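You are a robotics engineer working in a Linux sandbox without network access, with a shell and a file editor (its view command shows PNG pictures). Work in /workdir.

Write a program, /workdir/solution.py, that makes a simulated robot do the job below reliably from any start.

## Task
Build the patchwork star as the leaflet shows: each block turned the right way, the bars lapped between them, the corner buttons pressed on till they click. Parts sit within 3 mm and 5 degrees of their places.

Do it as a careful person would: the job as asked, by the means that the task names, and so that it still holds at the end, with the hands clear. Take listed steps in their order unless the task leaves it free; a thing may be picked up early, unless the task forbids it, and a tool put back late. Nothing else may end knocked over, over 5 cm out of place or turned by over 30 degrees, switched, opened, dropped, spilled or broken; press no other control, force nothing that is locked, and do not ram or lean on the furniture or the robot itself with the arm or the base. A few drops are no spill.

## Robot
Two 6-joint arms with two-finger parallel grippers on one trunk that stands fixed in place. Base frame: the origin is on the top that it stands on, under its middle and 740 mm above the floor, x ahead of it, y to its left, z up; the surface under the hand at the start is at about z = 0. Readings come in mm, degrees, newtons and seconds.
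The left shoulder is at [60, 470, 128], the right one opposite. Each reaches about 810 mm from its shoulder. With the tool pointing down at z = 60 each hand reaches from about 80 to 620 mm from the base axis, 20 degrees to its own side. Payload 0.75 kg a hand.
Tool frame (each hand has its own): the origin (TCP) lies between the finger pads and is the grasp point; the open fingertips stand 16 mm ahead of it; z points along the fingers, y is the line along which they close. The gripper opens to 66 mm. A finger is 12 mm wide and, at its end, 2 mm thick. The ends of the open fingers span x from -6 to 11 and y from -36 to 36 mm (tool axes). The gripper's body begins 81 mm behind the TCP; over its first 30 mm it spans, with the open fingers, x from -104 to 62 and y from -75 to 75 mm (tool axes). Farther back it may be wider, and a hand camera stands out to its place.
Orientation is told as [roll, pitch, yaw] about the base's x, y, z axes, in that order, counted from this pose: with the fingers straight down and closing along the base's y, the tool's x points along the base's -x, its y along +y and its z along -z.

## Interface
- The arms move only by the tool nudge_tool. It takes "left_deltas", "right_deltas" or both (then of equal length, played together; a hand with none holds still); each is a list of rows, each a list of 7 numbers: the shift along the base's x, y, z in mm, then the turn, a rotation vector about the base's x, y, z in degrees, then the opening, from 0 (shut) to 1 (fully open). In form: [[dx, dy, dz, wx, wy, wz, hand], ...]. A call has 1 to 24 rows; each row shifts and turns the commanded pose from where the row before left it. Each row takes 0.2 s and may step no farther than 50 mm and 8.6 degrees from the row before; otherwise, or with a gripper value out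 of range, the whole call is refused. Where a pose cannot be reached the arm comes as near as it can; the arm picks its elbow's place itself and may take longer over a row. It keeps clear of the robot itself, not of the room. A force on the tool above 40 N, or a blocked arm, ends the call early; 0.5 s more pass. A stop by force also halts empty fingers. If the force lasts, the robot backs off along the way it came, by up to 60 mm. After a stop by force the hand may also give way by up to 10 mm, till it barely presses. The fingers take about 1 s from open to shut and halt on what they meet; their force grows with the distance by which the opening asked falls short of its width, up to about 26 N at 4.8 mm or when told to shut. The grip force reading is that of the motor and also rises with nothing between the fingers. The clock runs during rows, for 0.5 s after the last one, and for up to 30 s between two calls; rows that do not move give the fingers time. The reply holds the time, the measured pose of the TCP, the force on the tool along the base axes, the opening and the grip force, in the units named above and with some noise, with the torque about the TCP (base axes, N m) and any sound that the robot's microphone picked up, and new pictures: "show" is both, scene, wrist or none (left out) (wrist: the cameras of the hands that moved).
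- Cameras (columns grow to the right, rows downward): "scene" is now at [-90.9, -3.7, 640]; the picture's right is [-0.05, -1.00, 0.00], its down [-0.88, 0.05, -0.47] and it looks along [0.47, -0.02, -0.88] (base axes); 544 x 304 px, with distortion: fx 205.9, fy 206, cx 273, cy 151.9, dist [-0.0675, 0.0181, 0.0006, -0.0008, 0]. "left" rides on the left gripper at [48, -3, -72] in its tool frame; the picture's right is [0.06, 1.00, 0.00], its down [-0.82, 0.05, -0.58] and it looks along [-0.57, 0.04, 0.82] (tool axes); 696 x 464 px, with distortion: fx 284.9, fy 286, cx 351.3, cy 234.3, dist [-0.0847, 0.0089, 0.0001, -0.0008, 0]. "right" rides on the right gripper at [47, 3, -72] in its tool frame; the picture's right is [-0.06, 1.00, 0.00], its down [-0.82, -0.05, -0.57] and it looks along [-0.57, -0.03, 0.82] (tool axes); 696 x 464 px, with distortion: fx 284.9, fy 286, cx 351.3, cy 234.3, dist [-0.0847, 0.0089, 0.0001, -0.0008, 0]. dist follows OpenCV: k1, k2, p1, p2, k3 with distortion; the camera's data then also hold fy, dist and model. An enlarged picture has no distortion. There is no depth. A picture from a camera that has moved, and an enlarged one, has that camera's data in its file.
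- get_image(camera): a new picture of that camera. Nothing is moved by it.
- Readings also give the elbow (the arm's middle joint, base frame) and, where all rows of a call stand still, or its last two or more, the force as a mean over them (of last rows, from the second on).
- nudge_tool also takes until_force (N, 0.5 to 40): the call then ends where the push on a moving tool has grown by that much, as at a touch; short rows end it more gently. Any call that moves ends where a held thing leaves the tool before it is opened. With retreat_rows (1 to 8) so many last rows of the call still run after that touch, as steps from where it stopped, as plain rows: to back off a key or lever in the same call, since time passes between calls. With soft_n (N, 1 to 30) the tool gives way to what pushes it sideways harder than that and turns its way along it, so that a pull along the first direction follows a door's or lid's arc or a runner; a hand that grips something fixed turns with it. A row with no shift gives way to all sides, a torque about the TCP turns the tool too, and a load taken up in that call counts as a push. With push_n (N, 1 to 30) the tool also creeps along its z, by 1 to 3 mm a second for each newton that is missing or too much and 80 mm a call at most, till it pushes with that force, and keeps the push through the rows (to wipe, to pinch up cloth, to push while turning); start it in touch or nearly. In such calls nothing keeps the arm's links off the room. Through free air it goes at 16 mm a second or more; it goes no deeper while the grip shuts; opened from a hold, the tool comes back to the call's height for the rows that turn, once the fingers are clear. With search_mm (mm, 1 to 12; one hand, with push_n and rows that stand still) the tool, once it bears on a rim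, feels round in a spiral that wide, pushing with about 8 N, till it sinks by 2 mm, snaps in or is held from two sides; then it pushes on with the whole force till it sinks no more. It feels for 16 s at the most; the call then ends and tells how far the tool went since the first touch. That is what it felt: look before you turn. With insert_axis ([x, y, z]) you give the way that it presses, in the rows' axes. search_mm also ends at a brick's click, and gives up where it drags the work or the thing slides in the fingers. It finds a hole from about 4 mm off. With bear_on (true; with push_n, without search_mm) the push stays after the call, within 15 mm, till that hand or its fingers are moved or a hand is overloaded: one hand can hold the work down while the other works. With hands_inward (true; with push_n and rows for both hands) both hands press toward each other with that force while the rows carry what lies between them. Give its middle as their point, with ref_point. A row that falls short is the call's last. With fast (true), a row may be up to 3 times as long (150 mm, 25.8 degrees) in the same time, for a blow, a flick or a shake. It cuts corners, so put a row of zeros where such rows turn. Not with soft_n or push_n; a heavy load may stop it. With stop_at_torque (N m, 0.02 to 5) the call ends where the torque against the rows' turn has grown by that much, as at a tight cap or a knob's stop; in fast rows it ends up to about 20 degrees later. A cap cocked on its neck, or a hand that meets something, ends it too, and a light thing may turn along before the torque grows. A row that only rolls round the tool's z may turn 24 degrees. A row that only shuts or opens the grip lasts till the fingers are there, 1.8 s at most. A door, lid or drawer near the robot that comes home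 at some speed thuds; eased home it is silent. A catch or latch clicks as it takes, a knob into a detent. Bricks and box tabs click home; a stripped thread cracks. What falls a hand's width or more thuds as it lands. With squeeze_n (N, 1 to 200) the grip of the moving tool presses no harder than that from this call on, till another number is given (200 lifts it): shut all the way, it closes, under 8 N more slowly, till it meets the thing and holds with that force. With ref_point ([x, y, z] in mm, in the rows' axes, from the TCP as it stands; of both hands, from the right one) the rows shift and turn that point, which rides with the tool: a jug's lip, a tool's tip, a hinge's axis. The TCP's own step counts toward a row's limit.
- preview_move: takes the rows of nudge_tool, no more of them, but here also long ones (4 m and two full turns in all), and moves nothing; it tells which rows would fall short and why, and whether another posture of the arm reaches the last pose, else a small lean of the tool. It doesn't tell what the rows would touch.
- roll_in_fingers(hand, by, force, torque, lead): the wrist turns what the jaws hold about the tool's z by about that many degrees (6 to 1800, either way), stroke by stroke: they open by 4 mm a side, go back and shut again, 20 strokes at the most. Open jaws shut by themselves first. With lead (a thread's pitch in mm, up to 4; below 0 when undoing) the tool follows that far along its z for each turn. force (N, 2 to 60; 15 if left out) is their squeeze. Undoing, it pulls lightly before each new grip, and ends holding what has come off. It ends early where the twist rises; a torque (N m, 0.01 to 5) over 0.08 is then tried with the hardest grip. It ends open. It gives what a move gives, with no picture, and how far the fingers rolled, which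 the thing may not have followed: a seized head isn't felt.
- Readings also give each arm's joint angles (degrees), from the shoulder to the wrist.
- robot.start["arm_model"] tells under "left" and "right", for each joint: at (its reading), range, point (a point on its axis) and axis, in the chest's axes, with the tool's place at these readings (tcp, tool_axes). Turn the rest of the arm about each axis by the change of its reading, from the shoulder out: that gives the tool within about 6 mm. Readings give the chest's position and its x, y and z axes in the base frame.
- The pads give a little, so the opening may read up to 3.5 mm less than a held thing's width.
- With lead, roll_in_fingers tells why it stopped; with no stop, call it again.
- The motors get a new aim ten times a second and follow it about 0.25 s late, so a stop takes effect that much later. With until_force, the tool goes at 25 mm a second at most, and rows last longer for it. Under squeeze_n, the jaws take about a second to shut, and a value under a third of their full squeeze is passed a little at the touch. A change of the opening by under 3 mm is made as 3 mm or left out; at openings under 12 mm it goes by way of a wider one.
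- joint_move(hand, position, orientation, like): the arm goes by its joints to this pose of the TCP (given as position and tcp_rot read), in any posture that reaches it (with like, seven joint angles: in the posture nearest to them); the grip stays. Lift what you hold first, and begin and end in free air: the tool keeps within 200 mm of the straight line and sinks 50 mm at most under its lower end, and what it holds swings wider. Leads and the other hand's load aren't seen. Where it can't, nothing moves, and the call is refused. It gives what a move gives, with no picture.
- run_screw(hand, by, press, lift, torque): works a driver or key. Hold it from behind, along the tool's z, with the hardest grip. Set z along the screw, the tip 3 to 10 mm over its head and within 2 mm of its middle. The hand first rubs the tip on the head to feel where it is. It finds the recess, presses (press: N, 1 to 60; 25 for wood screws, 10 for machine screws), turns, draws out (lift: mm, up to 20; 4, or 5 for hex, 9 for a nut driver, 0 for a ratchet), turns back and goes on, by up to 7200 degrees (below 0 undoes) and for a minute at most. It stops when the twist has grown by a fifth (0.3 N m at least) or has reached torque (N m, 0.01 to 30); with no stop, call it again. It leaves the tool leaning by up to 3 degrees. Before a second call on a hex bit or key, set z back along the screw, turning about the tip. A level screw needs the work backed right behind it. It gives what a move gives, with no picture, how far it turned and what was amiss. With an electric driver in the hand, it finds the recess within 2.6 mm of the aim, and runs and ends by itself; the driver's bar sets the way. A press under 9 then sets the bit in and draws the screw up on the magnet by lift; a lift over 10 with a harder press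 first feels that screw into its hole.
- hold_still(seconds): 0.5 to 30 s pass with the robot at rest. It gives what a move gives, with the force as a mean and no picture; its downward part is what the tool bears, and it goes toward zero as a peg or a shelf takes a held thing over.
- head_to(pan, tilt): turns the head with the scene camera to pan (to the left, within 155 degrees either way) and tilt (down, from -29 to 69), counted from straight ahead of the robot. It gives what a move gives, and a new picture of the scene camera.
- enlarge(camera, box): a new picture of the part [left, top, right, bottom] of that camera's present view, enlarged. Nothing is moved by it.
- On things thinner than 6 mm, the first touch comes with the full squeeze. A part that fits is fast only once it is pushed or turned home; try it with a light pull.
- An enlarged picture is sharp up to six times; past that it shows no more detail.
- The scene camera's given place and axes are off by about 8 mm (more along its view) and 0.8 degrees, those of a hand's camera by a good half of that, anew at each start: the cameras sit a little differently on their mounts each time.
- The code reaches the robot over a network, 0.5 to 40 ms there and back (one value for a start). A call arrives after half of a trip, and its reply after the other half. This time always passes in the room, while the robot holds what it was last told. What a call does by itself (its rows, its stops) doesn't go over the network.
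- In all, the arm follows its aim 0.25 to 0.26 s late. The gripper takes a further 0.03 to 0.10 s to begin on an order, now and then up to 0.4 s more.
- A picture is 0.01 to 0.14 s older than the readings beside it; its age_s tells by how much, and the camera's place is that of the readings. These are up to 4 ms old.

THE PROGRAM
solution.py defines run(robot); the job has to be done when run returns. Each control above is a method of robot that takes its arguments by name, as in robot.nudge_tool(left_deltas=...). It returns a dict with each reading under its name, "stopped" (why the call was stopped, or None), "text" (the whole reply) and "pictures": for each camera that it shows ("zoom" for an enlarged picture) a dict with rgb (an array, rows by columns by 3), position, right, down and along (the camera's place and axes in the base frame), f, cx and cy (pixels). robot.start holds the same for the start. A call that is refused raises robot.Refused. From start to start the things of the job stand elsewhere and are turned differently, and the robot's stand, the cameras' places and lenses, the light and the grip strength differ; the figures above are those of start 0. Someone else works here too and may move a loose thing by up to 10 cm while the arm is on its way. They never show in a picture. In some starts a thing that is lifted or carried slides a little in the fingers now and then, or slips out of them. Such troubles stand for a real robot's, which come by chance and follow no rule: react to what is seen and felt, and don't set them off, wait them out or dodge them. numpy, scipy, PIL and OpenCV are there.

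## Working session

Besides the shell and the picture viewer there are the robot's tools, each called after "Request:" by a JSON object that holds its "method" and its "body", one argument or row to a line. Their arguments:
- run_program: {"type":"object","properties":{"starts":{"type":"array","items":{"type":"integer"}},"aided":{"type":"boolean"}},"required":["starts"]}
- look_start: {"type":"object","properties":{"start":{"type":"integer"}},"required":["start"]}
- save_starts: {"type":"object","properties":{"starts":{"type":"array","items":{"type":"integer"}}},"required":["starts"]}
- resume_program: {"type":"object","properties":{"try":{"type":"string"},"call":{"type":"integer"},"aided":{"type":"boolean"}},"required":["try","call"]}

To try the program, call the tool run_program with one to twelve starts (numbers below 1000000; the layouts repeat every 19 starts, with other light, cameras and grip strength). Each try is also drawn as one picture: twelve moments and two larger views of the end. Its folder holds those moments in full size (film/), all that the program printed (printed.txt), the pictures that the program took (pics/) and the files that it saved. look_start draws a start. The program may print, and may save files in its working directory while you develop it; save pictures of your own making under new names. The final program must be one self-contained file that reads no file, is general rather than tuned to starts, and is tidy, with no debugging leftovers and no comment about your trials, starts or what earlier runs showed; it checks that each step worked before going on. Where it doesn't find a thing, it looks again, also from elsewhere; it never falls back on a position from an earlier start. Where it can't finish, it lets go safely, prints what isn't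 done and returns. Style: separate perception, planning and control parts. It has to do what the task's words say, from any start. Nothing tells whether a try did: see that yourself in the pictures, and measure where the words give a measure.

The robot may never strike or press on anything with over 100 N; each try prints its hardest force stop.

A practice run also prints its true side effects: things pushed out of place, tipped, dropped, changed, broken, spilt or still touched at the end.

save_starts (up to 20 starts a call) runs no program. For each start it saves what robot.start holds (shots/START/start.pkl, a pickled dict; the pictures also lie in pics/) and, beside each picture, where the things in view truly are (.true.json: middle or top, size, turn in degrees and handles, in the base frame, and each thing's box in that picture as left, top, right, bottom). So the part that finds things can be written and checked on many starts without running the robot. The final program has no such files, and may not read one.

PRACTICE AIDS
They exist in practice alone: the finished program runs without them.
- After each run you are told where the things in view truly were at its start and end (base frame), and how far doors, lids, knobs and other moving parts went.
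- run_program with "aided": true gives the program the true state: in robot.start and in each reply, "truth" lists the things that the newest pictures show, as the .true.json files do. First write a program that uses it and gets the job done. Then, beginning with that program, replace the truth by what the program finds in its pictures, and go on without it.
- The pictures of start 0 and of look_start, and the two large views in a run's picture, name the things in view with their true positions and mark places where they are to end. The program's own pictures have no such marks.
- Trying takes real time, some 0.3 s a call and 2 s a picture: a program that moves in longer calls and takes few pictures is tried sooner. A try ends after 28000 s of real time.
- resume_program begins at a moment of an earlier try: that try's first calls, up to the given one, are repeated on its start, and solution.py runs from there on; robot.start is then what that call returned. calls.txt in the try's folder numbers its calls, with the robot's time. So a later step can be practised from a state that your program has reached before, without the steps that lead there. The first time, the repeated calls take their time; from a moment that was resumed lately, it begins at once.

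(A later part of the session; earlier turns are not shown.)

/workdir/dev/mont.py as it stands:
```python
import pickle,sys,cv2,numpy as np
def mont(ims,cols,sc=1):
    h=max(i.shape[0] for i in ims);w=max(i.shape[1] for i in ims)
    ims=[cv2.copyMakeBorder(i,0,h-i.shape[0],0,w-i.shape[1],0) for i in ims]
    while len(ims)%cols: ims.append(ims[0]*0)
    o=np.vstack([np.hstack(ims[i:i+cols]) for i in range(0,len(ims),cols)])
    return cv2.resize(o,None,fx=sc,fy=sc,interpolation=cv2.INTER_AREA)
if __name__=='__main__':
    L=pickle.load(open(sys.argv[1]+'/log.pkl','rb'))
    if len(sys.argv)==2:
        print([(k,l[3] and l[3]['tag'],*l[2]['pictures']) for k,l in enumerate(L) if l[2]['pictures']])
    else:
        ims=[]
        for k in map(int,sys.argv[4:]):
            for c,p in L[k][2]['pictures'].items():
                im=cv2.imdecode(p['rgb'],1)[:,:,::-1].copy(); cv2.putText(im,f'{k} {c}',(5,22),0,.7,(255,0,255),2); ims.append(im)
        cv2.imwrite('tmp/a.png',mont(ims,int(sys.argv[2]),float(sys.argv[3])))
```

```bash
cd /workdir && cat src/40_calibrate.py src/50_plan.py
```

```text
# ======================================================================================
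# Perception: learning the arms' errors from their views of the board
# ======================================================================================


def sight_board(picture, pieces, guess):
    """Fits the board in a hand camera's picture, also where the camera points some degrees off."""
    best = Fit(guess, np.empty((0, 3)))
    for turn in sorted(itertools.product((0, -4, 4, -8, 8), repeat=2), key=np.linalg.norm):
        place = picture.place @ twist_pose((0, 0, 0, *turn, 0)) @ inverse(picture.place) @ guess
        for reach in (20, 10):
            fit = fit_edges(picture, pieces, place, (20, 20, 20, 5, 5, 5), reach=reach)
            place = fit.place
        best = max(best, fit, key=lambda each: each.quality)
        if best.quality > 0.8:
            break
    return best


class Calibration:
    """Finds the errors of both arm models, and the board's true pose, that explain all views at once."""

    BOARD_SPREAD = np.array([20, 20, 0.5, 3])
    NOISE = 0.007

    def __init__(self, start, board):
        self.models = {hand: ArmModel(start, hand) for hand in HANDS}
        self.first_board, self.shift, self.views = board, np.zeros(4), []

    @property
    def board(self):
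        return self.first_board @ level_pose(*self.shift)

    def board_in_camera(self, hand, q):
        return inverse(self.models[hand].tool(q) @ self.models[hand].mount) @ self.board

    def add(self, hand, q, picture, pieces):
        fit = sight_board(picture, pieces, picture.place @ self.board_in_camera(hand, q))
        if fit.quality > 0.7:
            points = fit.points[::max(1, len(fit.points) // 25)]
            seen = carry(inverse(picture.place) @ fit.place, points)
            self.views.append((hand, q, points, seen[:, :2] / seen[:, 2:]))
            start = np.concatenate([model.errors for model in self.models.values()] + [self.shift])
            self._misfit(least_squares(self._misfit, start, max_nfev=6).x)

    def _misfit(self, values):
        for model, errors in zip(self.models.values(), np.split(values[:-4], len(HANDS))):
            model.errors = errors
        self.shift = values[-4:]
        priors = [model.errors / model.SPREAD for model in self.models.values()] + [self.shift / self.BOARD_SPREAD]
        return np.concatenate(priors + [self._view_misfit(*view) for view in self.views])

    def _view_misfit(self, hand, q, points, slopes):
        seen = carry(self.board_in_camera(hand, q), points)
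        return (seen[:, :2] / seen[:, 2:] - slopes).ravel() / self.NOISE

    def sound(self):
        """Whether each arm has had enough views, and all of them agree."""
        return (all(sum(view[0] == hand for view in self.views) >= 5 for hand in HANDS)
                and all(np.sqrt(np.mean(self._view_misfit(*view) ** 2)) < 1 for view in self.views))

# ======================================================================================
# Planning: grips, relays and ways clear of everything on the table
# ======================================================================================

PAD_POINT = np.array([2.5, 0.0, 9.0])
TIP_REACH = 6.3
CARRY_HEIGHT = 72.0
ROBOT_FEET = [(Shape(cylinders=[(0, 0, 45, 0, 700), (60, 470, 105, 0, 150), (60, -470, 105, 0, 150)], step=100),
               np.eye(4))]


@dataclass(frozen=True)
class Handling:
    """How a family of parts is gripped; short_of_seat is left to go when the fingertips reach its neighbours."""

    width: float
    taking_gap: float
    leaving_gap: float
    tip_height: float
    short_of_seat: float
    yaw_step: int
    lean_costs: tuple


HANDLING = {
    "block": Handling(2 * BLOCK_HALF, 66, 61, 5.5, 0, 90, ((12, 0), (24, 0), (0, 0.3), (-12, 2))),
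    "bar": Handling(2 * BAR_HALF_WIDTH, 31, 24, 15, 5, 180, ((0, 0), (10, 0), (22, 3), (-12, 1))),
    "button": Handling(2 * BUTTON_RADIUS, 37, 30, 2.5, 0, 20, ((12, 0), (0, 0.3), (24, 0.3))),
}


def grip_pose(kind, yaw, lean):
    """The tool's pose in the frame of the part that it holds."""
    slant = np.radians(abs(lean))
    height = HANDLING[kind.family].tip_height + TIP_REACH * (np.cos(slant) + np.sin(slant))
    return tool_pose((0, 0, height), yaw, lean) @ pose(-PAD_POINT)


def box_points(low, high, step):
    points = lattice(*(np.linspace(a, b, int((b - a) / step) + 2) for a, b in zip(low, high)))
    return points[((points == low) | (points == high)).any(1)]


def finger_points():
    rows = []
    for z in (15.5, 13, 10, 6, 1, -5, -12, -20, -30, -40, -52):
        half, thick = 6.3 + 0.4 * (15.5 - z), np.interp(-z, (-16, 16, 52), (2, 13, 24))
        rows.append(lattice(np.linspace(-half, half, 7) + PAD_POINT[0], (0, thick), [z]))
    return np.vstack(rows)


FINGER = finger_points()
PALM = np.vstack([box_points((-24, -76, -111), (18, 76, -78), 20), box_points((-112, -24, -135), (-30, 24, -94), 16),
                  box_points((30, -14, -110), (62, 14, -70), 16), box_points((-45, -45, -245), (45, 45, -111), 30)])


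def hand_points(gap):
    finger = FINGER + (0, gap / 2, 0)
    return np.vstack([finger, finger * (1, -1, 1), PALM])


def clearance(points, bodies, enough=12.0):
    """The least distance from the points to the bodies, up to what is enough."""
    least = enough
    for shape, where in bodies:
        local = (points - where[:3, 3]) @ where[:3, :3]
        near = ((local > shape.low - least) & (local < shape.high + least)).all(1)
        if near.any():
            least = min(least, shape.distance(local[near]).min())
        if least < 0:
            break
    return least


def at_carry_height(tool, place):
    """The tool's pose straight over a part at this place, high enough to clear all that is built."""
    return shifted(tool, (CARRY_HEIGHT - place[2, 3]) * UP)


def rest_pose(hand):
    return tool_pose((280, 470 if hand == "left" else -470, 260), 0, 0)


def joint_route(first, last, fractions):
    return [first + fraction * (last - first) for fraction in fractions]


@dataclass
class Move:
    """One hand takes a part with a grip and sets it down at a goal: on a slot, or on the table for a new grip."""

    hand: str
    part: Part
    grip: np.ndarray
    goal: np.ndarray
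    slot: Slot
    cost: float


class Planner:
    RELAY_COST = 5.0

    def __init__(self, world, kinematics):
        self.world, self.kinematics = world, kinematics

    def stances(self, hand, kind, place, gap, bodies):
        """The cost of each grip (yaw, lean) with which a hand can come down on a part at this place."""
        kinematics, handling, costs = self.kinematics[hand], HANDLING[kind.family], {}
        if np.linalg.norm((place[:3, 3] - kinematics.shoulder)[:2]) > 700:
            return costs
        points, bodies = hand_points(gap), bodies + ROBOT_FEET
        for yaw, (lean, lean_cost) in itertools.product(range(0, 360, handling.yaw_step), handling.lean_costs):
            low = place @ grip_pose(kind, yaw, lean)
            tools = (low, at_carry_height(low, place))
            margin = min(kinematics.margin(kinematics.solve(tool)) for tool in tools)
            if margin > 3:
                room = clearance(np.vstack([carry(tool, points) for tool in tools]), bodies)
                if room > 1.5:
                    costs[yaw, lean] = lean_cost / 2 + 8 / margin + 5 / room
        return costs

    def pairings(self, hand, part, takes, goal, leaves, slot):
        """Moves that join a way to take the part with a way to leave it at the goal."""
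        return [Move(hand, part, grip_pose(part.kind, yaw, lean), goal @ level_pose(0, 0, 0, later - yaw), slot, a + b)
                for (yaw, lean), a in takes.items() for (later, same), b in leaves.items()
                if same == lean and (later - yaw) % part.kind.symmetry == 0]

    def takes(self, hand, part):
        gap = HANDLING[part.kind.family].taking_gap
        return self.stances(hand, part.kind, part.place, gap, self.world.bodies(without=part))

    def leaves(self, hand, slot):
        """Grips to fill a slot; the farther out the arm works, the less finely it moves."""
        handling = HANDLING[slot.kind.family]
        goal = shifted(self.world.board @ slot.local, handling.short_of_seat * UP)
        reach = np.linalg.norm((goal[:3, 3] - self.kinematics[hand].shoulder)[:2])
        costs = self.stances(hand, slot.kind, goal, handling.leaving_gap, self.world.bodies())
        return {grip: cost + reach / 100 for grip, cost in costs.items()}

    def next_move(self, parts, slots, busy_hand):
        """The best move that brings one of the parts to one of the slots, or toward it."""
        takes = {(hand, part): self.takes(hand, part) for hand in HANDS for part in parts}
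        leaves = {(hand, slot): self.leaves(hand, slot) for hand in HANDS for slot in slots}
        pairs = [(part, slot) for part in parts for slot in slots if part.kind is slot.kind]
        moves = [move for hand in HANDS for part, slot in pairs for move in
                 self.pairings(hand, part, takes[hand, part], self.world.board @ slot.local, leaves[hand, slot], slot)]
        if not moves:
            pairs.sort(key=lambda pair: min([cost for hand in HANDS for cost in takes[hand, pair[0]].values()] + [99]))
            moves = next(filter(None, (self.relays(part, slot, takes, leaves) for part, slot in pairs)), [])
        return min(moves, key=lambda move: move.cost + (move.hand != busy_hand), default=None)

    def free_spots(self, part):
        """Poses on the open table in front of the robot at which the part has room all round."""
        bodies = self.world.bodies(without=part) + ROBOT_FEET
        yaws = {"block": range(0, 360, 45), "bar": range(0, 180, 30), "button": [0]}[part.kind.family]
        spots = [level_pose(x, y, 0, yaw) for x, y, _ in lattice(np.arange(120, 450, 40), np.arange(-320, 321, 40), [0])
                 for yaw in yaws]
        return [spot for spot in spots if clearance(carry(spot, part.kind.shape.points[::3]), bodies, 30) >= 24]

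    def relays(self, part, slot, takes, leaves):
        """Moves to a spot on the table from which some hand can bring the part to the slot."""
        bodies, gap = self.world.bodies(without=part), HANDLING[part.kind.family].taking_gap
        goal, moves = self.world.board @ slot.local, []
        if not any(takes[hand, part] for hand in HANDS) or not any(leaves[hand, slot] for hand in HANDS):
            return moves
        for spot in sorted(self.free_spots(part), key=lambda each: np.linalg.norm(each[:2, 3] - (160, 0))):
            there = {hand: self.stances(hand, part.kind, spot, gap, bodies) for hand in HANDS}
            firsts = [move for hand in HANDS for move in self.pairings(hand, part, takes[hand, part], spot, there[hand], None)]
            seconds = [move.cost for hand in HANDS for move in self.pairings(hand, part, there[hand], goal, leaves[hand, slot], slot)]
            if firsts and seconds:
                moves.append(min(firsts, key=lambda move: move.cost))
                moves[-1].cost += min(seconds)
            if len(moves) >= 16:
                break
        return moves

    def way(self, hand, first, last, points, route):
        """Stations, as joint angles, on a way from first to last on which the hand's points touch nothing."""
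        kinematics, bodies = self.kinematics[hand], self.world.bodies() + ROBOT_FEET
        ends = [kinematics.forward(angles) for angles in (first, last)]

        def room(stations):
            steps = [angles for a, b in zip([first] + stations, stations)
                     for angles in route(a, b, np.linspace(0.04, 0.96, 24))]
            if min(map(kinematics.margin, steps)) < -4:
                return -np.inf
            return clearance(np.vstack([carry(kinematics.forward(angles), points) for angles in steps]), bodies, 14)

        detours = [[]]
        for shift in ((-50, 0, 20), (-100, 0, 30), (0, 0, 50), (-160, 0, 40), (60, 0, 30)):
            near_first, near_last = (kinematics.solve(shifted(tool, shift)) for tool in ends)
            detours += [vias for vias in ([near_last], [near_first], [near_first, near_last])
                        if all(kinematics.margin(via) > 0 for via in vias)]
        best, most = [], -np.inf
        for vias in detours:
            found = room(vias + [last])
            if found > most + 1:
                best, most = vias, found
            if most >= 13:
                break
        return best + [last] if most > 0 else None

    def viewpoints(self, hand, mount, count=7):
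        """Joint angles, as unlike each other as can be, from which the hand's camera sees the board."""
        kinematics, options = self.kinematics[hand], []
        points, bodies = hand_points(66), self.world.bodies() + ROBOT_FEET
        for yaw, lean, roll, distance in itertools.product(range(-180, 180, 30), (0, 20, 40), (-25, 0, 25), (210, 290)):
            turn = rotation((0, 0, yaw)) @ rotation((roll, 0, 0)) @ rotation((0, lean, 0)) @ FINGERS_DOWN
            tool = pose(self.world.board[:3, 3] - turn @ carry(mount, distance * np.array([0, -0.29, 0.96])), turn)
            angles, placed = kinematics.solve(tool), carry(tool, points)
            if (kinematics.margin(angles) > 8 and abs(angles[5]) < 150 and placed[:, 2].min() > 95
                    and clearance(placed, bodies, 50) > 45):
                options.append(angles)
        weighted = np.array(options) * (1, 1, 1, 1, 1, 0.4)
        chosen = [np.argmin(np.linalg.norm(weighted - weighted.mean(0), axis=1))]
        while len(chosen) < count:
            chosen.append(np.argmax(np.min([np.linalg.norm(weighted - weighted[index], axis=1) for index in chosen], 0)))
        return [options[chosen[0]]] + sorted((options[index] for index in chosen[1:]), key=lambda angles: angles[5])
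```

```bash
cd /workdir && cat src/60_arm.py src/70_job.py; cat dev/rec.py dev/e8.py dev/lib.py
```

```text
# ======================================================================================
# Control: one soft arm
# ======================================================================================

FULL_GAP = 66.0


class Setback(Exception):
    """A step did not work out; the job takes stock and goes on from there."""


class Arm:
    """Drives one arm to true poses, allowing for its sag and for the friction of its joints.

    The robot takes only steps of its commanded pose, so aim is an estimate of that pose as joint angles.
    A joint starts to move once its aim leads by more than its PLAY.
    """

    PLAY = np.array([0.2, 0.85, 0.5, 0.2, 0.28, 0.25])
    SAG = np.array([0, 0.16, 0.04, 0.5, 0.5, 0])
    FINEST = np.array([0.03, 0.03, 0.04, 0.08, 0.08, 0.08])
    ROW_SHIFT, ROW_TURN, ROWS = 32.0, 7.0, 24

    def __init__(self, robot, hand):
        self.robot, self.hand = robot, hand
        self.model = ArmModel(robot.start, hand)
        self.kinematics = self.model.kinematics
        self.note(robot.start)
        self.aim = self.holding_aim(self.q)
        self.opening = min(1.0, self.gap / FULL_GAP)

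    def note(self, reply):
        self.reply = reply
        self.q = self.kinematics.read(reply, self.hand)
        self.angles = self.model.true_angles(self.q)
        self.tool = self.kinematics.forward(self.angles)
        self.gap = reply[self.hand + "_finger_gap"]
        self.force = np.array(reply[self.hand + "_force"], float)

    def holding_aim(self, q):
        return q - self.SAG * self.kinematics.load(q)

    def command(self, aims, **options):
        """Sends one row for each aim."""
        poses = [self.kinematics.forward(aim) for aim in [self.aim] + list(aims)]
        rows = [[*map(float, last[:3, 3] - first[:3, 3]), *map(float, rotation_vector(last[:3, :3] @ first[:3, :3].T)),
                 float(self.opening)] for first, last in zip(poses, poses[1:])]
        for begin in range(0, len(rows), self.ROWS):
            part = rows[begin:begin + self.ROWS]
            self.note(self.robot.nudge_tool(**{self.hand + "_deltas": part}, **options))
            self.aim = np.array(aims[begin + len(part) - 1])
            if self.reply["stopped"]:
                self.aim = self.q.copy()
                raise Setback(f"the {self.hand} arm was stopped: {self.reply['stopped']}")

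    def follow(self, way, touching=False):
        """Moves along a list of true joint angles, one row each; in free air, learns where the aim stands."""
        expected, heading, aims = self.q, np.zeros(6), []
        for angles in way:
            goal = self.model.readings(angles)
            heading = np.sign(goal - expected) * (abs(goal - expected) > self.FINEST)
            expected = np.where(heading != 0, goal, expected)
            aims.append(self.holding_aim(expected) + self.PLAY * heading)
        before = self.q
        self.command(aims)
        if touching:
            return
        lead = self.aim - self.holding_aim(self.q)
        moved = (heading != 0) & (abs(self.q - before) > self.FINEST)
        likely = np.where(moved, 0.35 * lead + 0.65 * self.PLAY * heading, lead)
        self.aim = self.aim - lead + np.clip(likely, -1.2 * self.PLAY, 1.2 * self.PLAY)

    def rows_between(self, first, last, route, pace=1.0):
        """True joint angles, row by row, from first to last, with a gentle end."""
        for count in itertools.count(1):
            fractions = np.arange(1, count + 1) / count
            way = route(first, last, fractions + 0.5 * fractions ** 2 * (1 - fractions))
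            if any(angles is None for angles in way):
                raise Setback(f"the {self.hand} arm cannot reach that far")
            poses = [self.kinematics.forward(angles) for angles in [first] + way]
            steps = np.array([pose_twist(inverse(a) @ b) for a, b in zip(poses, poses[1:])]).reshape(-1, 2, 3)
            if (np.linalg.norm(steps, axis=2) < pace * np.array([self.ROW_SHIFT, self.ROW_TURN])).all():
                return way

    def travel(self, stations, route):
        stations = [self.angles] + list(stations)
        self.follow([angles for first, last in zip(stations, stations[1:])
                     for angles in self.rows_between(first, last, route)])

    def angles_for(self, tool):
        angles = self.kinematics.solve(tool)
        if self.kinematics.margin(angles) < -4:
            raise Setback(f"the {self.hand} arm cannot reach that far")
        return angles

    def move(self, tool, pace=0.5, touching=False):
        self.follow(self.rows_between(self.angles, self.angles_for(tool), self.kinematics.route, pace), touching)

    def nudge(self, *twists, **options):
        """Shifts and turns the aim, one row for each twist, along the room's axes and about the tool's middle."""
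        aims, tool = [], self.kinematics.forward(self.model.true_angles(self.aim))
        for twist in twists:
            tool = pose(tool[:3, 3] + twist[:3], rotation(twist[3:]) @ tool[:3, :3])
            aims.append(self.model.readings(self.angles_for(tool)))
        self.command(aims, **options)

    def settle(self, tool, tolerance=1.5, tries=4):
        """Moves to a pose close by, and corrects until the tool is there."""
        for _ in range(tries):
            error = pose_twist(inverse(self.tool) @ tool)
            if np.linalg.norm(error[:3]) < tolerance and np.linalg.norm(error[3:]) < tolerance / 2:
                break
            self.move(tool)

    def open_to(self, gap):
        self.opening = float(np.clip(gap / FULL_GAP, 0, 1))
        self.command([self.aim] * 2)

    def picture(self):
        """A picture of the hand's camera, taken at rest."""
        self.command([self.holding_aim(self.q)], show="wrist")
        fingers = [carry(self.tool, corners) for side in (-1, 1) for corners in finger_corners(self.gap, side)]
        return Picture(self.reply["pictures"][self.hand], self.tool @ self.model.mount, fingers)

# ======================================================================================
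# Control: looking, taking and setting down
# ======================================================================================


class Workshop:
    """The robot at its table: keeps the picture of the world up to date and moves the hands through it."""

    HEAD_TILT = 55
    OVERVIEW_SLOPES, OVERVIEW_FOCAL = np.array([0.88, 0.46]), 600

    def __init__(self, robot):
        self.robot = robot
        self.arms = {hand: Arm(robot, hand) for hand in HANDS}
        self.world = World()
        self.planner = Planner(self.world, {hand: arm.kinematics for hand, arm in self.arms.items()})
        self.head_correction = np.eye(4)
        self.whites = {}
        self.busy = None

    def overview(self, pan=0):
        """A sharp picture of the table from the head, joined from four enlarged ones."""
        data = self.robot.head_to(pan=pan, tilt=self.HEAD_TILT)["pictures"]["scene"]
        middle, tiles = np.array([data["cx"], data["cy"]]), []
        for side in itertools.product((-1, 1), repeat=2):
            corners = np.sort([middle - 4 * np.array(side), middle + data["f"] * self.OVERVIEW_SLOPES * side], axis=0)
            box = np.clip(corners, 0, data["rgb"].shape[1::-1]).astype(int).ravel().tolist()
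            tiles.append(self.robot.enlarge(camera="scene", box=box)["pictures"]["zoom"])
        picture = Picture(stitched(tiles, self.OVERVIEW_FOCAL), camera_pose(data) @ self.head_correction)
        if "scene" not in self.whites:
            self.whites["scene"] = table_colour([picture])
        return ColourView(picture, self.whites["scene"])

    def look_for_board(self):
        """Returns an overview that shows the board, and the board's pose in it."""
        for pan in (0, 20, -20):
            view = self.overview(pan)
            fit = find_board(view, self.world.assembly())
            if fit and fit.quality > 0.7:
                return view, fit.place
        raise Setback("the board is not to be seen")

    def aligned(self, view, seen_board):
        """The same view, with the camera put where the board's known pose says that it is."""
        view.picture.place = self.world.board @ inverse(seen_board) @ view.picture.place
        return ColourView(view.picture, self.whites["scene"])

    def calibrate(self):
        """Learns the errors of both arms and of the head camera; begins anew if the board is moved meanwhile."""
        self.rest()
        view, seen = self.look_for_board()
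        for _ in range(3):
            self.world.board = levelled(seen)
            self.world.fixtures = find_leaflets(self.aligned(view, seen))
            calibration, before = Calibration(self.robot.start, self.world.board), seen
            for hand, arm in self.arms.items():
                pictures = []
                for angles in self.planner.viewpoints(hand, arm.model.mount):
                    self.go(arm, arm.kinematics.forward(angles), route=joint_route)
                    pictures.append(arm.picture())
                    calibration.add(hand, arm.q, pictures[-1], self.world.assembly())
                self.whites[hand] = table_colour(pictures)
            self.rest()
            view, seen = self.look_for_board()
            if calibration.sound() and np.abs(pose_twist(inverse(before) @ seen)).max() < 3:
                for hand, arm in self.arms.items():
                    arm.model = calibration.models[hand]
                    arm.note(arm.reply)
                self.world.board = levelled(calibration.board)
                self.head_correction = inverse(view.picture.place) @ self.world.board @ inverse(seen) @ view.picture.place
                return
        raise Setback("the arms' views of the board do not agree")

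    def survey(self):
        """Finds the board, the leaflets and all loose parts anew."""
        self.rest()
        view, seen = self.look_for_board()
        self.world.board = levelled(seen)
        view = self.aligned(view, seen)
        self.world.fixtures, self.world.parts = find_leaflets(view), []
        for pan in (None, -25, 25):
            missing = [slot.kind for slot in self.world.open_slots()]
            for part in self.world.parts:
                missing.remove(part.kind)
            if missing and pan is not None:
                view = self.overview(pan)
                fit = fit_edges(view.picture, self.world.assembly(), self.world.board, (8, 8, 8, 0.8, 0.8, 3))
                view = self.aligned(view, fit.place) if fit.quality > 0.7 else view
            self.world.parts += [Part(part.kind, levelled(part.place))
                                 for part in find_parts(view, missing, self.world.bodies())]

    def rest(self):
        for hand, arm in self.arms.items():
            if np.linalg.norm(arm.tool[:3, 3] - rest_pose(hand)[:3, 3]) > 40:
                self.swing(arm, rest_pose(hand))
        self.busy = None

    def go(self, arm, tool, load=None, route=None):
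        """Brings a hand, with the points of its load, to a pose; the other hand makes room first."""
        if self.busy not in (None, arm):
            self.rest()
        self.busy = arm
        self.swing(arm, tool, load, route)

    def swing(self, arm, tool, load=None, route=None):
        points = hand_points(max(arm.gap, arm.opening * FULL_GAP))
        points = points if load is None else np.vstack([points, load])
        stations = self.planner.way(arm.hand, arm.angles, arm.angles_for(tool), points, route or arm.kinematics.route)
        if not stations:
            raise Setback(f"the {arm.hand} hand finds no free way")
        arm.travel(stations, route or arm.kinematics.route)

    def view(self, arm):
        return ColourView(arm.picture(), self.whites[arm.hand])


class Handler:
    """Carries out one planned move."""

    def __init__(self, workshop, move):
        self.workshop, self.world, self.move = workshop, workshop.world, move
        self.arm, self.kind = workshop.arms[move.hand], move.part.kind
        self.handling = HANDLING[self.kind.family]
        self.held = inverse(move.grip)

    @property
    def place(self):
        return self.arm.tool @ self.held

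    def tool_for(self, place):
        return place @ inverse(self.held)

    def take(self):
        arm, part = self.arm, self.move.part
        arm.opening = self.handling.taking_gap / FULL_GAP
        self.workshop.go(arm, at_carry_height(self.tool_for(part.place), part.place))
        view, others = self.workshop.view(arm), self.world.bodies(without=part)
        place = part.place
        for reach in (24, 8):
            place, score = fit_part(view, self.kind, place, others, reach, (8, 8, 5, 0.3, 0.3, 5))
        dbg('hover', self.kind.name, arm.hand, round(score, 2), pose_twist(inverse(part.place) @ place))  #DBG
        if score < 0.6 or np.linalg.norm(place[:2, 3] - part.place[:2, 3]) > 16:
            raise Setback(f"the {self.kind.name} is not where it was")
        tool = self.tool_for(shifted(levelled(place), place[2, 3] * UP))
        arm.move(shifted(tool, (self.kind.height + 4) * UP))
        arm.settle(shifted(tool, (self.kind.height + 4) * UP), 2.5)
        arm.move(shifted(tool, UP), 0.3)
        arm.settle(tool, 1.5, 2)
        dbg('at part', pose_twist(inverse(tool) @ arm.tool), arm.force)  #DBG
        self.held = inverse(arm.tool) @ place
        arm.open_to(0)
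        dbg('gripped', arm.gap, arm.force)  #DBG
        if abs(arm.gap - self.handling.width + 1) > 3:
            arm.open_to(self.handling.taking_gap)
            raise Setback(f"the fingers did not close on the {self.kind.name}")
        self.world.parts.remove(part)
        arm.move(at_carry_height(arm.tool, place))
        self.see_held(arm.picture())

    def see_held(self, picture):
        """Measures how the part sits in the fingers."""
        if self.arm.gap < self.handling.width - 4:
            raise Setback(f"the {self.kind.name} has slipped out")
        pieces = [(self.kind.shape, np.eye(4))]
        fit = fit_edges(picture, pieces, self.place, (3, 3, 3, 3, 3, 3), reach=14)
        fit = fit_edges(picture, pieces, fit.place, (3, 3, 3, 3, 3, 3), reach=4)
        dbg('held', round(fit.quality, 2), pose_twist(inverse(self.place) @ fit.place))  #DBG
        self.held = inverse(self.arm.tool) @ fit.place

    def bring_over(self, goal):
        load = carry(self.held, self.kind.shape.points[::3])
        self.workshop.go(self.arm, at_carry_height(self.tool_for(goal), goal), load)

    def let_go(self):
        self.arm.open_to(self.handling.leaving_gap)
        self.arm.move(at_carry_height(self.arm.tool, self.place))

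    def set_down(self):
        goal = self.move.goal
        self.bring_over(goal)
        self.see_held(self.arm.picture())
        self.arm.move(self.tool_for(shifted(goal, 8 * UP)))
        self.arm.move(self.tool_for(shifted(goal, -2 * UP)), 0.15, touching=True)
        dbg('down', pose_twist(inverse(goal) @ self.place), self.arm.force)  #DBG
        self.world.parts.append(Part(self.kind, levelled(self.place)))
        self.let_go()

    def see_board(self, picture, spread=(3, 3, 3, 0.3, 0.3, 1)):
        """The board's pose as this hand sees it from here."""
        place = self.world.board
        for reach in (16, 5):
            fit = fit_edges(picture, self.world.assembly(), place, spread, [(self.kind.shape, self.place)], reach)
            place = fit.place
        dbg('board', round(fit.quality, 2), len(fit.points), pose_twist(inverse(self.world.board) @ place))  #DBG
        if fit.quality < 0.6:
            raise Setback("the board is not where it was")
        return place
import pickle, time, traceback
np.set_printoptions(suppress=True,precision=2,linewidth=200)
REC=[]
def dbg(*a):
    with open('dbg.txt','a') as f: print(len(REC[0].log)-1 if REC else '',*[round(v,2) if isinstance(v,float) else v for v in a],file=f)
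class Rec:
    """development wrapper: logs every call"""
    def __init__(s,robot):
        s.robot=robot; s.start=robot.start; s.Refused=robot.Refused; s.t0=time.time(); s.tag=None
        s.log=[('start',{},s.strip(robot.start),None)]; s.extra=lambda:{}; REC[:]=[s]; s.notes=[]
    def strip(s,r):
        o={k:v for k,v in r.items() if k!='pictures'}
        o['pictures']={c:{k:(v if k!='rgb' else cv2.imencode('.png',v)[1]) for k,v in p.items()} for c,p in r.get('pictures',{}).items()}
        return o
    def __getattr__(s,name):
        def f(**kw):
            r=getattr(s.robot,name)(**kw)
            s.log.append((name,kw,s.strip(r),dict(tag=s.tag,t=time.time()-s.t0,**s.extra())))
            return r
        return f
    def save(s): pickle.dump(s.log,open('log.pkl','wb')); pickle.dump(s.notes,open('notes.pkl','wb')); print('real time',round(time.time()-s.t0))
def keep(what,**kw): REC[0].notes.append((len(REC[0].log)-1,what,kw))
def snapshot(w):
    keep('state',board=w.world.board,filled=[s.filled for s in w.world.slots],parts=[(p.kind.name,p.place) for p in w.world.parts],
         fixtures=[(s.boxes,T) for s,T in w.world.fixtures],errors={h:a.model.errors for h,a in w.arms.items()},
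         mounts={h:a.model.rated_mount for h,a in w.arms.items()},aims={h:a.aim for h,a in w.arms.items()},
         head=w.head_correction,whites=dict(w.whites),busy=w.busy and w.busy.hand)
def entry_of(slot):
    x,y=slot.local[:2,3]
    if slot.kind.family=='block': return STUD
    if slot.kind is BUTTON: return TALL_PIN_TOP-PLATE-BAR_HEIGHT
    return TALL_PIN_TOP-PLATE if max(abs(x),abs(y))>100 else BLOCK_HEIGHT
class X(Handler):
    def look(s):
        p=s.arm.picture(); s.see_held(p); b=s.see_board(p); s.seat=b@inverse(s.world.board)@s.move.goal
        if s.kind is BUTTON: s.seat=s.seat@level_pose(0,0,0,s.err()[5])
        keep('look',hand=s.arm.hand,kind=s.kind.name,cam=p.place,tool=s.arm.tool,place=s.place,board=b,seat=s.seat,filled=[x.filled for x in s.world.slots]); dbg('  look',s.err())
    def err(s): return pose_twist(inverse(s.seat)@s.place)
    def at(s,h,d=(0,0)): return s.tool_for(s.seat@level_pose(d[0],d[1],h))
    def builtin(s,h):
        a=s.arm; a.move(s.at(h+1)); a.move(s.at(h-1),touching=True); dbg('  pre',s.err(),a.force); z=a.tool[:3,3].copy()
        a.command([a.aim]*2,push_n=10 if s.kind is not BUTTON else 14,search_mm=3,insert_axis=[0,0,-1])
        dbg('  search',s.err(),a.force,[l for l in a.reply['text'].split('\n') if not l.startswith(('left','right','chest','head','truth'))])
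        a.aim=a.model.readings(a.kinematics.solve(shifted(a.kinematics.forward(a.model.true_angles(a.holding_aim(a.q))),-12*UP)))
        return s.err()[2]<h-2
    def tap(s,h,n=12):
        a=s.arm
        for i in range(n):
            a.move(s.at(h+2)); e0=s.err()
            a.move(s.at(h-3),.06,touching=True); e=s.err(); dbg('  tap',e0,e,a.force)
            if e[2]<h-1.2: return True
            if a.force[2]<2.5:
                a.nudge((0,0,-2,0,0,0)); e=s.err(); dbg('  more',e,a.force)
                if e[2]<h-1.2: return True
        return False
    def slide(s,h,n=25):
        a=s.arm; a.move(s.at(h+2)); a.move(s.at(h-1.5),.06,touching=True)
        for i in range(n):
            e=s.err(); dbg('  slide',e,a.force)
            if e[2]<h-1.2: return True
            d=-(s.seat[:3,:3]@np.r_[e[:2],0]); d=d/np.linalg.norm(d)*min(2,.6+np.linalg.norm(d)); dz=np.clip((a.force[2]-3.5)*.3,-1,1)
            a.nudge(np.r_[d[:2],dz,0,0,-.6*e[5]*(s.kind is not BUTTON)])
        return False
    def insert(s,order):
        a,slot=s.arm,s.move.slot; h=entry_of(slot); s.seat=s.move.goal
        s.bring_over(s.move.goal); s.look()
        side=(inverse(s.seat)@s.world.board)[:2,:2]@[0,-3.] if slot.kind.family=='block' and slot.local[1,3]>50 else (0,0)
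        a.settle(s.at(max(h+8,36 if slot.kind.family=='block' else 0),side),2); a.move(s.at(h+6,side)); s.look()
        out=''
        for name in order:
            REC[0].tag=name; k=len(REC[0].log); ok=getattr(s,name)(h); out+=name[0]+str(len(REC[0].log)-k)+('+' if ok else '-')
            if ok: break
            a.move(s.at(h+5)); s.look()
        REC[0].tag=None
        if ok:
            goal=s.handling.short_of_seat
            for i in range(25):
                e=s.err(); dbg('  home',e,a.force,[l for l in a.reply['text'].split('\n') if 'click' in l or 'sound' in l])
                if e[2]<goal+.7 and s.kind is not BUTTON or a.force[2]>(26 if s.kind is BUTTON else 14): break
                a.nudge((0,0,-np.clip(e[2]-goal,1.5,2.5 if a.force[2]>4 else 5),0,0,0))
            out+=' z%.1f'%e[2]
            a.command([a.aim],show='wrist'); p=Picture(a.reply['pictures'][a.hand],a.tool@a.model.mount,[carry(a.tool,c) for d in(-1,1) for c in finger_corners(a.gap,d)])
            s.see_held(p); b=s.see_board(p); dbg('  seated',pose_twist(inverse(b@inverse(s.world.board)@s.move.goal)@s.place))
            keep('seated',hand=a.hand,kind=s.kind.name,cam=p.place,tool=a.tool,place=s.place,board=b,seat=b@inverse(s.world.board)@s.move.goal,filled=[x.filled for x in s.world.slots])
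            a.move(a.tool,touching=True); s.let_go(); slot.filled=True; a.picture()
        dbg('RESULT',s.kind.name,slot.local[:2,3],out); print(s.kind.name[:3],out,end=' | ')
        return ok
def run(robot):
    rb=Rec(robot)
    try:
        w=Workshop(rb); w.calibrate(); w.survey(); print(len(w.world.parts),'parts'); names=['builtin','tap','slide']; n=int(robot.start['left_position'][0]); bad=0
        while w.world.open_slots():
            snapshot(w); slots=[s for s in w.world.open_slots() if s.step==w.world.open_slots()[0].step]
            m=w.planner.next_move([p for p in w.world.parts if any(p.kind is s.kind for s in slots)],slots,w.busy and w.busy.hand)
            x=X(w,m); dbg('MOVE',m.hand,m.part.kind.name,m.slot and m.slot.local[:2,3],'lean',180-tilt_of(m.grip),'reach',np.linalg.norm((m.goal[:3,3]-x.arm.kinematics.shoulder)[:2]))
            try: x.take()
            except Setback as e:
                dbg('SETBACK',e); print(e); bad+=1
                if bad>3: break
                x.arm.move(shifted(x.arm.tool,max(0,100-x.arm.tool[2,3])*UP)); w.survey(); continue
            if m.slot is None: x.set_down(); continue
            n+=1
            if not x.insert([names[(n+i)%3] for i in range(3)]): break
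    except Exception: print(traceback.format_exc()[-500:])
    finally: rb.save()
import pickle,sys,glob,time,types
import numpy as np, cv2
src=''.join(open(f).read() for f in sorted(glob.glob('/workdir/src/*.py')))
exec(compile(src,'src','exec'),globals())
sys.path.insert(0,'/workdir/dev')
from mont import mont
np.set_printoptions(suppress=True,precision=2,linewidth=200)
def load(run): return pickle.load(open(f'/workdir/runs/{run}/log.pkl','rb'))
def pdata(entry,cam=None):
    ps=entry[2]['pictures']; p=dict(ps[cam or next(iter(ps))]); p['rgb']=cv2.imdecode(p['rgb'],1); return p
def canvas(pic,sc=1): return cv2.resize(pic.rgb[:,:,::-1],None,fx=sc,fy=sc,interpolation=cv2.INTER_CUBIC)
def dots(im,pic,P,col=(255,0,0),r=.9):
    sc=im.shape[1]/pic.size[0]
    for u in pic.project(P):
        if abs(u).max()<5000:
            p=((u+.5)*sc-.5)*16; cv2.circle(im,(int(p[0]),int(p[1])),int(r*16),col,-1,cv2.LINE_AA,4)
    return im
def shade(im,pic):
    sc=im.shape[1]/pic.size[0]
    for h in pic.shadows:
        s=np.vstack([np.linspace(a,b,60) for a,b in zip(h,np.roll(h,-1,0))]); dots(im,pic,carry(pic.place,np.c_[s,np.ones(len(s))]*50),(0,255,0),.7)
    return im
I4=np.eye(4)
def calib(st):
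    x,M,B=pickle.load(open('/workdir/tmp/cal.pkl','rb'))[st]; return x,M,B
def handpic(L,k,h,cal,cam=None):
    x,M,B=cal; K=Kinematics(L[0][2],h); o=x[12*HANDS.index(h):][:12]; r=L[k][2]
    T=K.forward(K.read(r,h)+o[:6]); C=T@M[h]@twist_pose(o[6:])
    return Picture(pdata(L[k],cam),C,[carry(T,c) for s in(-1,1) for c in finger_corners(r[h+'_finger_gap'],s)]),T
def residuals(pic,pieces,place,others=()):
    P,Tn=visible_edges(pic,pieces,place,others); px=pic.project(P); al=pic.project(P+.1*Tn)-px; n=al[:,::-1]*(-1,1)/np.linalg.norm(al,axis=1,keepdims=True)
    f,s=pic.edges_across(px,n,3); v=s*np.exp(-.5*(f/1.2)**2); t=v.sum(1)
    return P,(v*f).sum(1)/(t+1e-9),t/(t+.2),n
def show(pic,pieces,place,others=(),sc=2,im=None):
    P,r,w,n=residuals(pic,pieces,place,others); im=shade(canvas(pic,sc),pic) if im is None else im
    dots(im,pic,P[w>.4],(255,0,0)); dots(im,pic,P[w<=.4],(0,0,255)); return im
PAL=np.zeros((2100,3),np.uint8)
for n_,c_ in dict(grey=(110,110,110),cream=(255,255,255),board=(150,220,240),light=(0,140,255),dark=(20,50,110),red=(0,0,230),teal=(160,160,0),yellow=(0,240,240)).items(): PAL[colour_bits(n_)]=c_
def scene(run,n=0):
    L=load(run); E=[l for l in L[1:] if l[0]=='enlarge'][4*n:4*n+4]; d=[pdata(l) for l in E]
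    return L,Picture(stitched(d,620),camera_pose(d[0]))
def truth_pose(t,dyaw=0): return level_pose(*t['centre'][:2],0,t['yaw']+dyaw)
```

```bash
cd /workdir; ls runs; cat runs/011_start0/dbg.txt | cut -c1-200 | head -120
```

```text
002_start1
003_start0
004_start0
005_start0
005_start1
005_start10
005_start7
006_start0
007_start0
007_start1
007_start7
008_start0
008_start1
008_start2
008_start3
008_start4
008_start5
008_start6
008_start7
008_start8
008_start9
009_start0
009_start1
009_start2
010_start0
010_start1
010_start10
010_start11
010_start12
010_start13
010_start14
010_start15
010_start16
010_start17
010_start18
010_start5
011_start0
011_start1
011_start12
011_start5
51 MOVE left teal block [-71. -71.] lean 12.0 reach 484.55
53 hover teal block left 1.0 [-1.33  0.91 -1.82  0.38  0.14  0.41]
55 at part [-0.03 -0.44  0.79  0.09  0.07 -0.39] [ 0.3 -0.2  1.6]
56 gripped 53.4 [-0.5  0.6  7.7]
58 held 0.96 [0.25 0.09 1.23 0.53 1.33 0.22]
60 held 0.93 [ 0.15 -0.33  0.49 -1.16 -0.74 -0.18]
60 board 0.99 176 [-0.07  0.51 -0.23  0.13  0.01 -0.04]
60   look [-1.    1.46 60.21 -0.67 -1.   -0.42]
63 held 0.93 [-0.09  0.4  -0.55  1.3   0.71  0.14]
63 board 0.97 100 [-0.15  0.38 -0.21 -0.05  0.09  0.06]
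63   look [ 0.33  0.55 12.01  1.14  0.86 -0.02]
65   pre [-0.31  0.45  5.4   0.18  0.11 -0.29] [ 0.3 -0.4  1.1]
66   search [ 6.73  3.4  -0.6  -0.43  1.48 -0.12] [  6.5 -10.1   9.3] ['clock: 138.0', 'the left tool went since the first touch: [-3.9, 7.3, -0.7]']
66   home [ 6.73  3.4  -0.6  -0.43  1.48 -0.12] [  6.5 -10.1   9.3] []
67 held 0.91 [-0.29 -0.5   0.97 -2.5  -0.91 -0.37]
67 board 0.48 110 [-3.09 -2.94 -0.34  0.   -0.41  0.29]
```

View /workdir/start0/pics/000_scene.png

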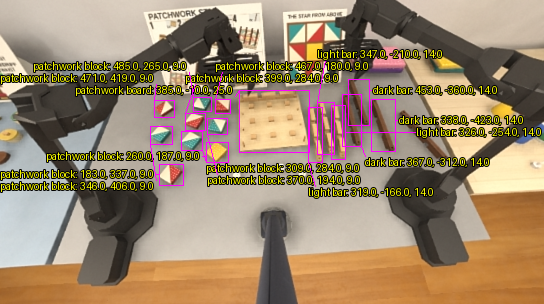

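```bash
cd /workdir && for s in 1 5 12; do echo == $s; cat runs/011_start$s/dbg.txt | cut -c1-170 | grep -v "^[0-9]* held\|hover\|at part\|gripped" | head -60; done; cat dev/mont.py
```

```text
== 1
51 MOVE left teal block [-71. -71.] lean 12.0 reach 455.3
61 board 0.97 169 [ 0.84 -1.2  -0.2  -0.17 -0.1   0.03]
61   look [-0.04 -1.54 58.96 -0.43 -0.38 -0.11]
64 board 0.97 113 [ 1.02 -1.48 -0.58 -0.37 -0.07  0.02]
64   look [ 1.47  0.36 13.83 -0.12 -0.2  -0.12]
66   pre [-1.09 -0.12  8.12 -0.01  0.29  0.06] [-1.2  0.5  1.6]
== 5
51 MOVE left teal block [-71. -71.] lean 12.0 reach 383.35
60 board 0.99 472 [-0.75  0.53  0.27  0.32 -0.01  0.03]
60   look [ 1.07  1.96 58.15  1.03 -0.58 -0.02]
63 board 0.99 315 [-0.31  0.45  0.6   0.32 -0.04 -0.01]
63   look [ 1.35 -0.79 12.67 -0.4  -0.17  0.25]
65   tap [-1.04 -0.97 11.18 -0.22  0.28  0.44] [ 0.54  0.3   6.    0.15  0.18 -0.01] [-0.1 -1.   2.9]
65   home [ 0.54  0.3   6.    0.15  0.18 -0.01] [-0.1 -1.   2.9] []
66   home [ 0.34  0.08  0.92  0.17  0.17 -0.14] [ 0.5 -0.1  0.8] []
67   home [ 0.34  0.04 -0.44  0.15  0.12 -0.19] [-0.4 -0.2  6. ] []
68 board 0.98 265 [-0.79  0.58  0.16  0.28  0.02  0.05]
68   seated [ 0.04  0.06 -0.21 -0.2   0.16 -0.2 ]
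72 RESULT teal block [-71. -71.] t2+ z-0.4
72 MOVE left red block [ -0. -71.] lean 12.0 reach 434.88
83 board 0.99 550 [-0.56  0.07  0.28  0.32  0.11  0.03]
83   look [ 1.41 -1.25 60.46 -0.23 -0.41 -0.07]
88 board 0.91 359 [-0.56  0.11  0.07  0.29  0.2  -0.01]
88   look [-0.27  2.23 11.68  0.52  0.44  0.38]
90   slide [ 0.07  0.31  5.17 -0.19 -0.11 -0.03] [ 1.2 -2.   2.1]
90   home [ 0.07  0.31  5.17 -0.19 -0.11 -0.03] [ 1.2 -2.   2.1] []
91   home [-0.    0.25  0.61 -0.08 -0.19 -0.07] [ 1.4 -0.8  1.4] []
92 board 0.91 334 [-0.54  0.14  0.18  0.29  0.17  0.02]
92   seated [-0.15  0.4   0.49  0.17  0.18 -0.01]
96 RESULT red block [ -0. -71.] s2+ z0.6
96 MOVE left red block [-71.   0.] lean 12.0 reach 437.97
106 board 0.97 657 [0.26 0.43 0.18 0.41 0.03 0.03]
106   look [ 1.66  0.77 60.   -0.58  0.36 -0.3 ]
109 board 0.96 628 [ 0.1   0.41  0.41  0.34 -0.06  0.07]
109   look [-1.29 -0.83 10.82  0.21  0.15  0.2 ]
111   pre [ 0.84 -0.12  6.71 -0.1  -0.22 -0.07] [0.6 0.5 3.7]
112   search [ 0.33 -0.21 -0.57 -0.17  0.15  0.46] [3.5 0.1 9.1] ['clock: 194.8', 'the left tool went since the first touch: [-0.1, 0.1, -0.6]']
112   home [ 0.33 -0.21 -0.57 -0.17  0.15  0.46] [3.5 0.1 9.1] []
113 board 0.92 449 [ 0.1  -0.16  0.44  0.36 -0.05  0.04]
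113   seated [ 0.34  0.21 -0.49 -0.8  -0.34  0.56]
117 RESULT red block [-71.   0.] b3+ z-0.6
117 MOVE left yellow block [0. 0.] lean 12.0 reach 483.71
132 board 0.94 507 [-1.62 -2.59  0.11  0.19 -0.04  0.83]
132   look [ 0.8   3.13 59.15 -0.11 -0.07 -0.9 ]
136 board 0.89 518 [-1.39 -2.37  0.3   0.14 -0.05  0.85]
136   look [-0.93  0.04 13.64  0.04  0.18  0.19]
138   tap [ 0.51  0.03  9.07  0.2  -0.31 -0.13] [ 0.36  0.1   5.23 -0.12  0.03 -0.06] [-5.6  4.3  1.1]
138   home [ 0.36  0.1   5.23 -0.12  0.03 -0.06] [-5.6  4.3  1.1] []
139   home [ 0.88  0.04  3.55 -0.14  0.04  0.04] [-4.3  5.7  5.3] []
140   home [ 0.83  0.57  2.04 -0.15 -0.08  0.1 ] [-4.8  5.8  4.9] []
141   home [ 1.9   1.41  1.1   0.03 -0.25 -0.02] [-4.7  3.5  4.6] []
142   home [ 2.01  1.97 -0.13  0.09 -0.28 -0.01] [-5.3  3.5  6.1] []
143 board 0.85 496 [ 0.1  -0.5   0.35  0.17 -0.07  0.78]
143   seated [ 0.56  0.21 -0.31  0.34 -0.25  0.02]
147 RESULT yellow block [0. 0.] t2+ z-0.1
147 MOVE left teal block [ 71. -71.] lean 12.0 reach 491.29
157 board 0.96 850 [-0.17 -1.34  0.3   0.18  0.16  0.78]
157   look [-1.73  0.33 59.41  2.1   0.73 -1.  ]
161 board 0.93 762 [-0.2  -1.16  0.14  0.25  0.2   0.74]
161   look [-0.9  -1.46 14.21  0.2  -0.09  0.08]
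163   slide [ 0.25 -0.04  6.61 -0.03 -0.21 -0.15] [ 0.8 -1.   1. ]
163   home [ 0.25 -0.04  6.61 -0.03 -0.21 -0.15] [ 0.8 -1.   1. ] []
164   home [ 0.34  0.09  2.7   0.05 -0.11 -0.25] [ 0.7 -1.9  2.4] []
165   home [ 0.28  0.02  0.86  0.05 -0.13 -0.17] [-0.4 -0.5  4.5] []
166   home [ 0.29  0.12  0.76  0.04 -0.12 -0.22] [-0.5  0.7  5.6] []
167   home [ 0.07  0.34  0.62  0.11 -0.03 -0.31] [-1.1  2.3  8.8] []
168 board 0.83 630 [-0.12 -1.12  0.09  0.25  0.17  0.77]
== 12
56 MOVE right teal block [ 71. -71.] lean 24.0 reach 423.45
68 board 0.99 241 [-0.6  -0.77 -0.01 -0.09  0.05  0.13]
68   look [ 1.13  1.22 57.77  0.7  -1.82  0.31]
71 board 0.99 235 [-0.33 -0.53 -0.08 -0.15 -0.06  0.02]
71   look [ 0.55 -0.64 13.48 -0.48  0.23  0.02]
73   slide [ 0.64  0.06  5.64 -0.06 -0.09  0.38] [1.4 0.3 2.8]
73   home [ 0.64  0.06  5.64 -0.06 -0.09  0.38] [1.4 0.3 2.8] []
74   home [ 0.4   0.5   0.43 -0.08 -0.02  0.33] [1.2 0.3 1.2] []
75 board 0.98 207 [-0.29 -0.76 -0.08 -0.18 -0.02  0.03]
75   seated [ 0.29  0.39  0.28 -0.29 -0.06  0.3 ]
79 RESULT teal block [ 71. -71.] s2+ z0.4
79 MOVE left teal block [-71. -71.] lean 12.0 reach 488.97
89 board 0.93 345 [ 0.24  0.11  0.53  0.12  0.41 -0.07]
89   look [ 0.86  0.27 58.95  0.09 -1.04 -0.08]
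95 board 0.9 189 [ 0.46  0.41  0.34  0.41  0.62 -0.03]
95   look [ 2.03  0.76 12.58 -0.14 -0.17 -0.25]
97   pre [ 0.14  0.3   6.09  0.15 -0.15  0.13] [-0.9 -0.4  1. ]
98   search [ 7.07  3.21  0.15 -0.66  1.29  0.46] [ 1.2 -5.   6.8] ['clock: 176.5', 'the left tool went since the first touch: [-2.6, 8.0, -0.7]']
98   home [ 7.07  3.21  0.15 -0.66  1.29  0.46] [ 1.2 -5.   6.8] []
99 board 0.92 152 [-6.24 -2.48  0.65  0.29  0.45  0.12]
99   seated [ 0.33  0.2  -0.09 -0.85  1.57  0.26]
103 RESULT teal block [-71. -71.] b3+ z0.2
103 MOVE left red block [-71.   0.] lean 24.0 reach 531.25
115 board 0.23 507 [ 3.7  -3.46  4.29 -0.29 -1.13  0.39]
import pickle,sys,cv2,numpy as np
def mont(ims,cols,sc=1):
    h=max(i.shape[0] for i in ims);w=max(i.shape[1] for i in ims)
    ims=[cv2.copyMakeBorder(i,0,h-i.shape[0],0,w-i.shape[1],0) for i in ims]
    while len(ims)%cols: ims.append(ims[0]*0)
    o=np.vstack([np.hstack(ims[i:i+cols]) for i in range(0,len(ims),cols)])
    return cv2.resize(o,None,fx=sc,fy=sc,interpolation=cv2.INTER_AREA)
if __name__=='__main__':
    L=pickle.load(open(sys.argv[1]+'/log.pkl','rb'))
    if len(sys.argv)==2:
        print([(k,l[3] and l[3]['tag'],*l[2]['pictures']) for k,l in enumerate(L) if l[2]['pictures']])
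    else:
        ims=[]
        for k in map(int,sys.argv[4:]):
            for c,p in L[k][2]['pictures'].items():
                im=cv2.imdecode(p['rgb'],1)[:,:,::-1].copy(); cv2.putText(im,f'{k} {c}',(5,22),0,.7,(255,0,255),2); ims.append(im)
        cv2.imwrite('tmp/a.png',mont(ims,int(sys.argv[2]),float(sys.argv[3])))
```

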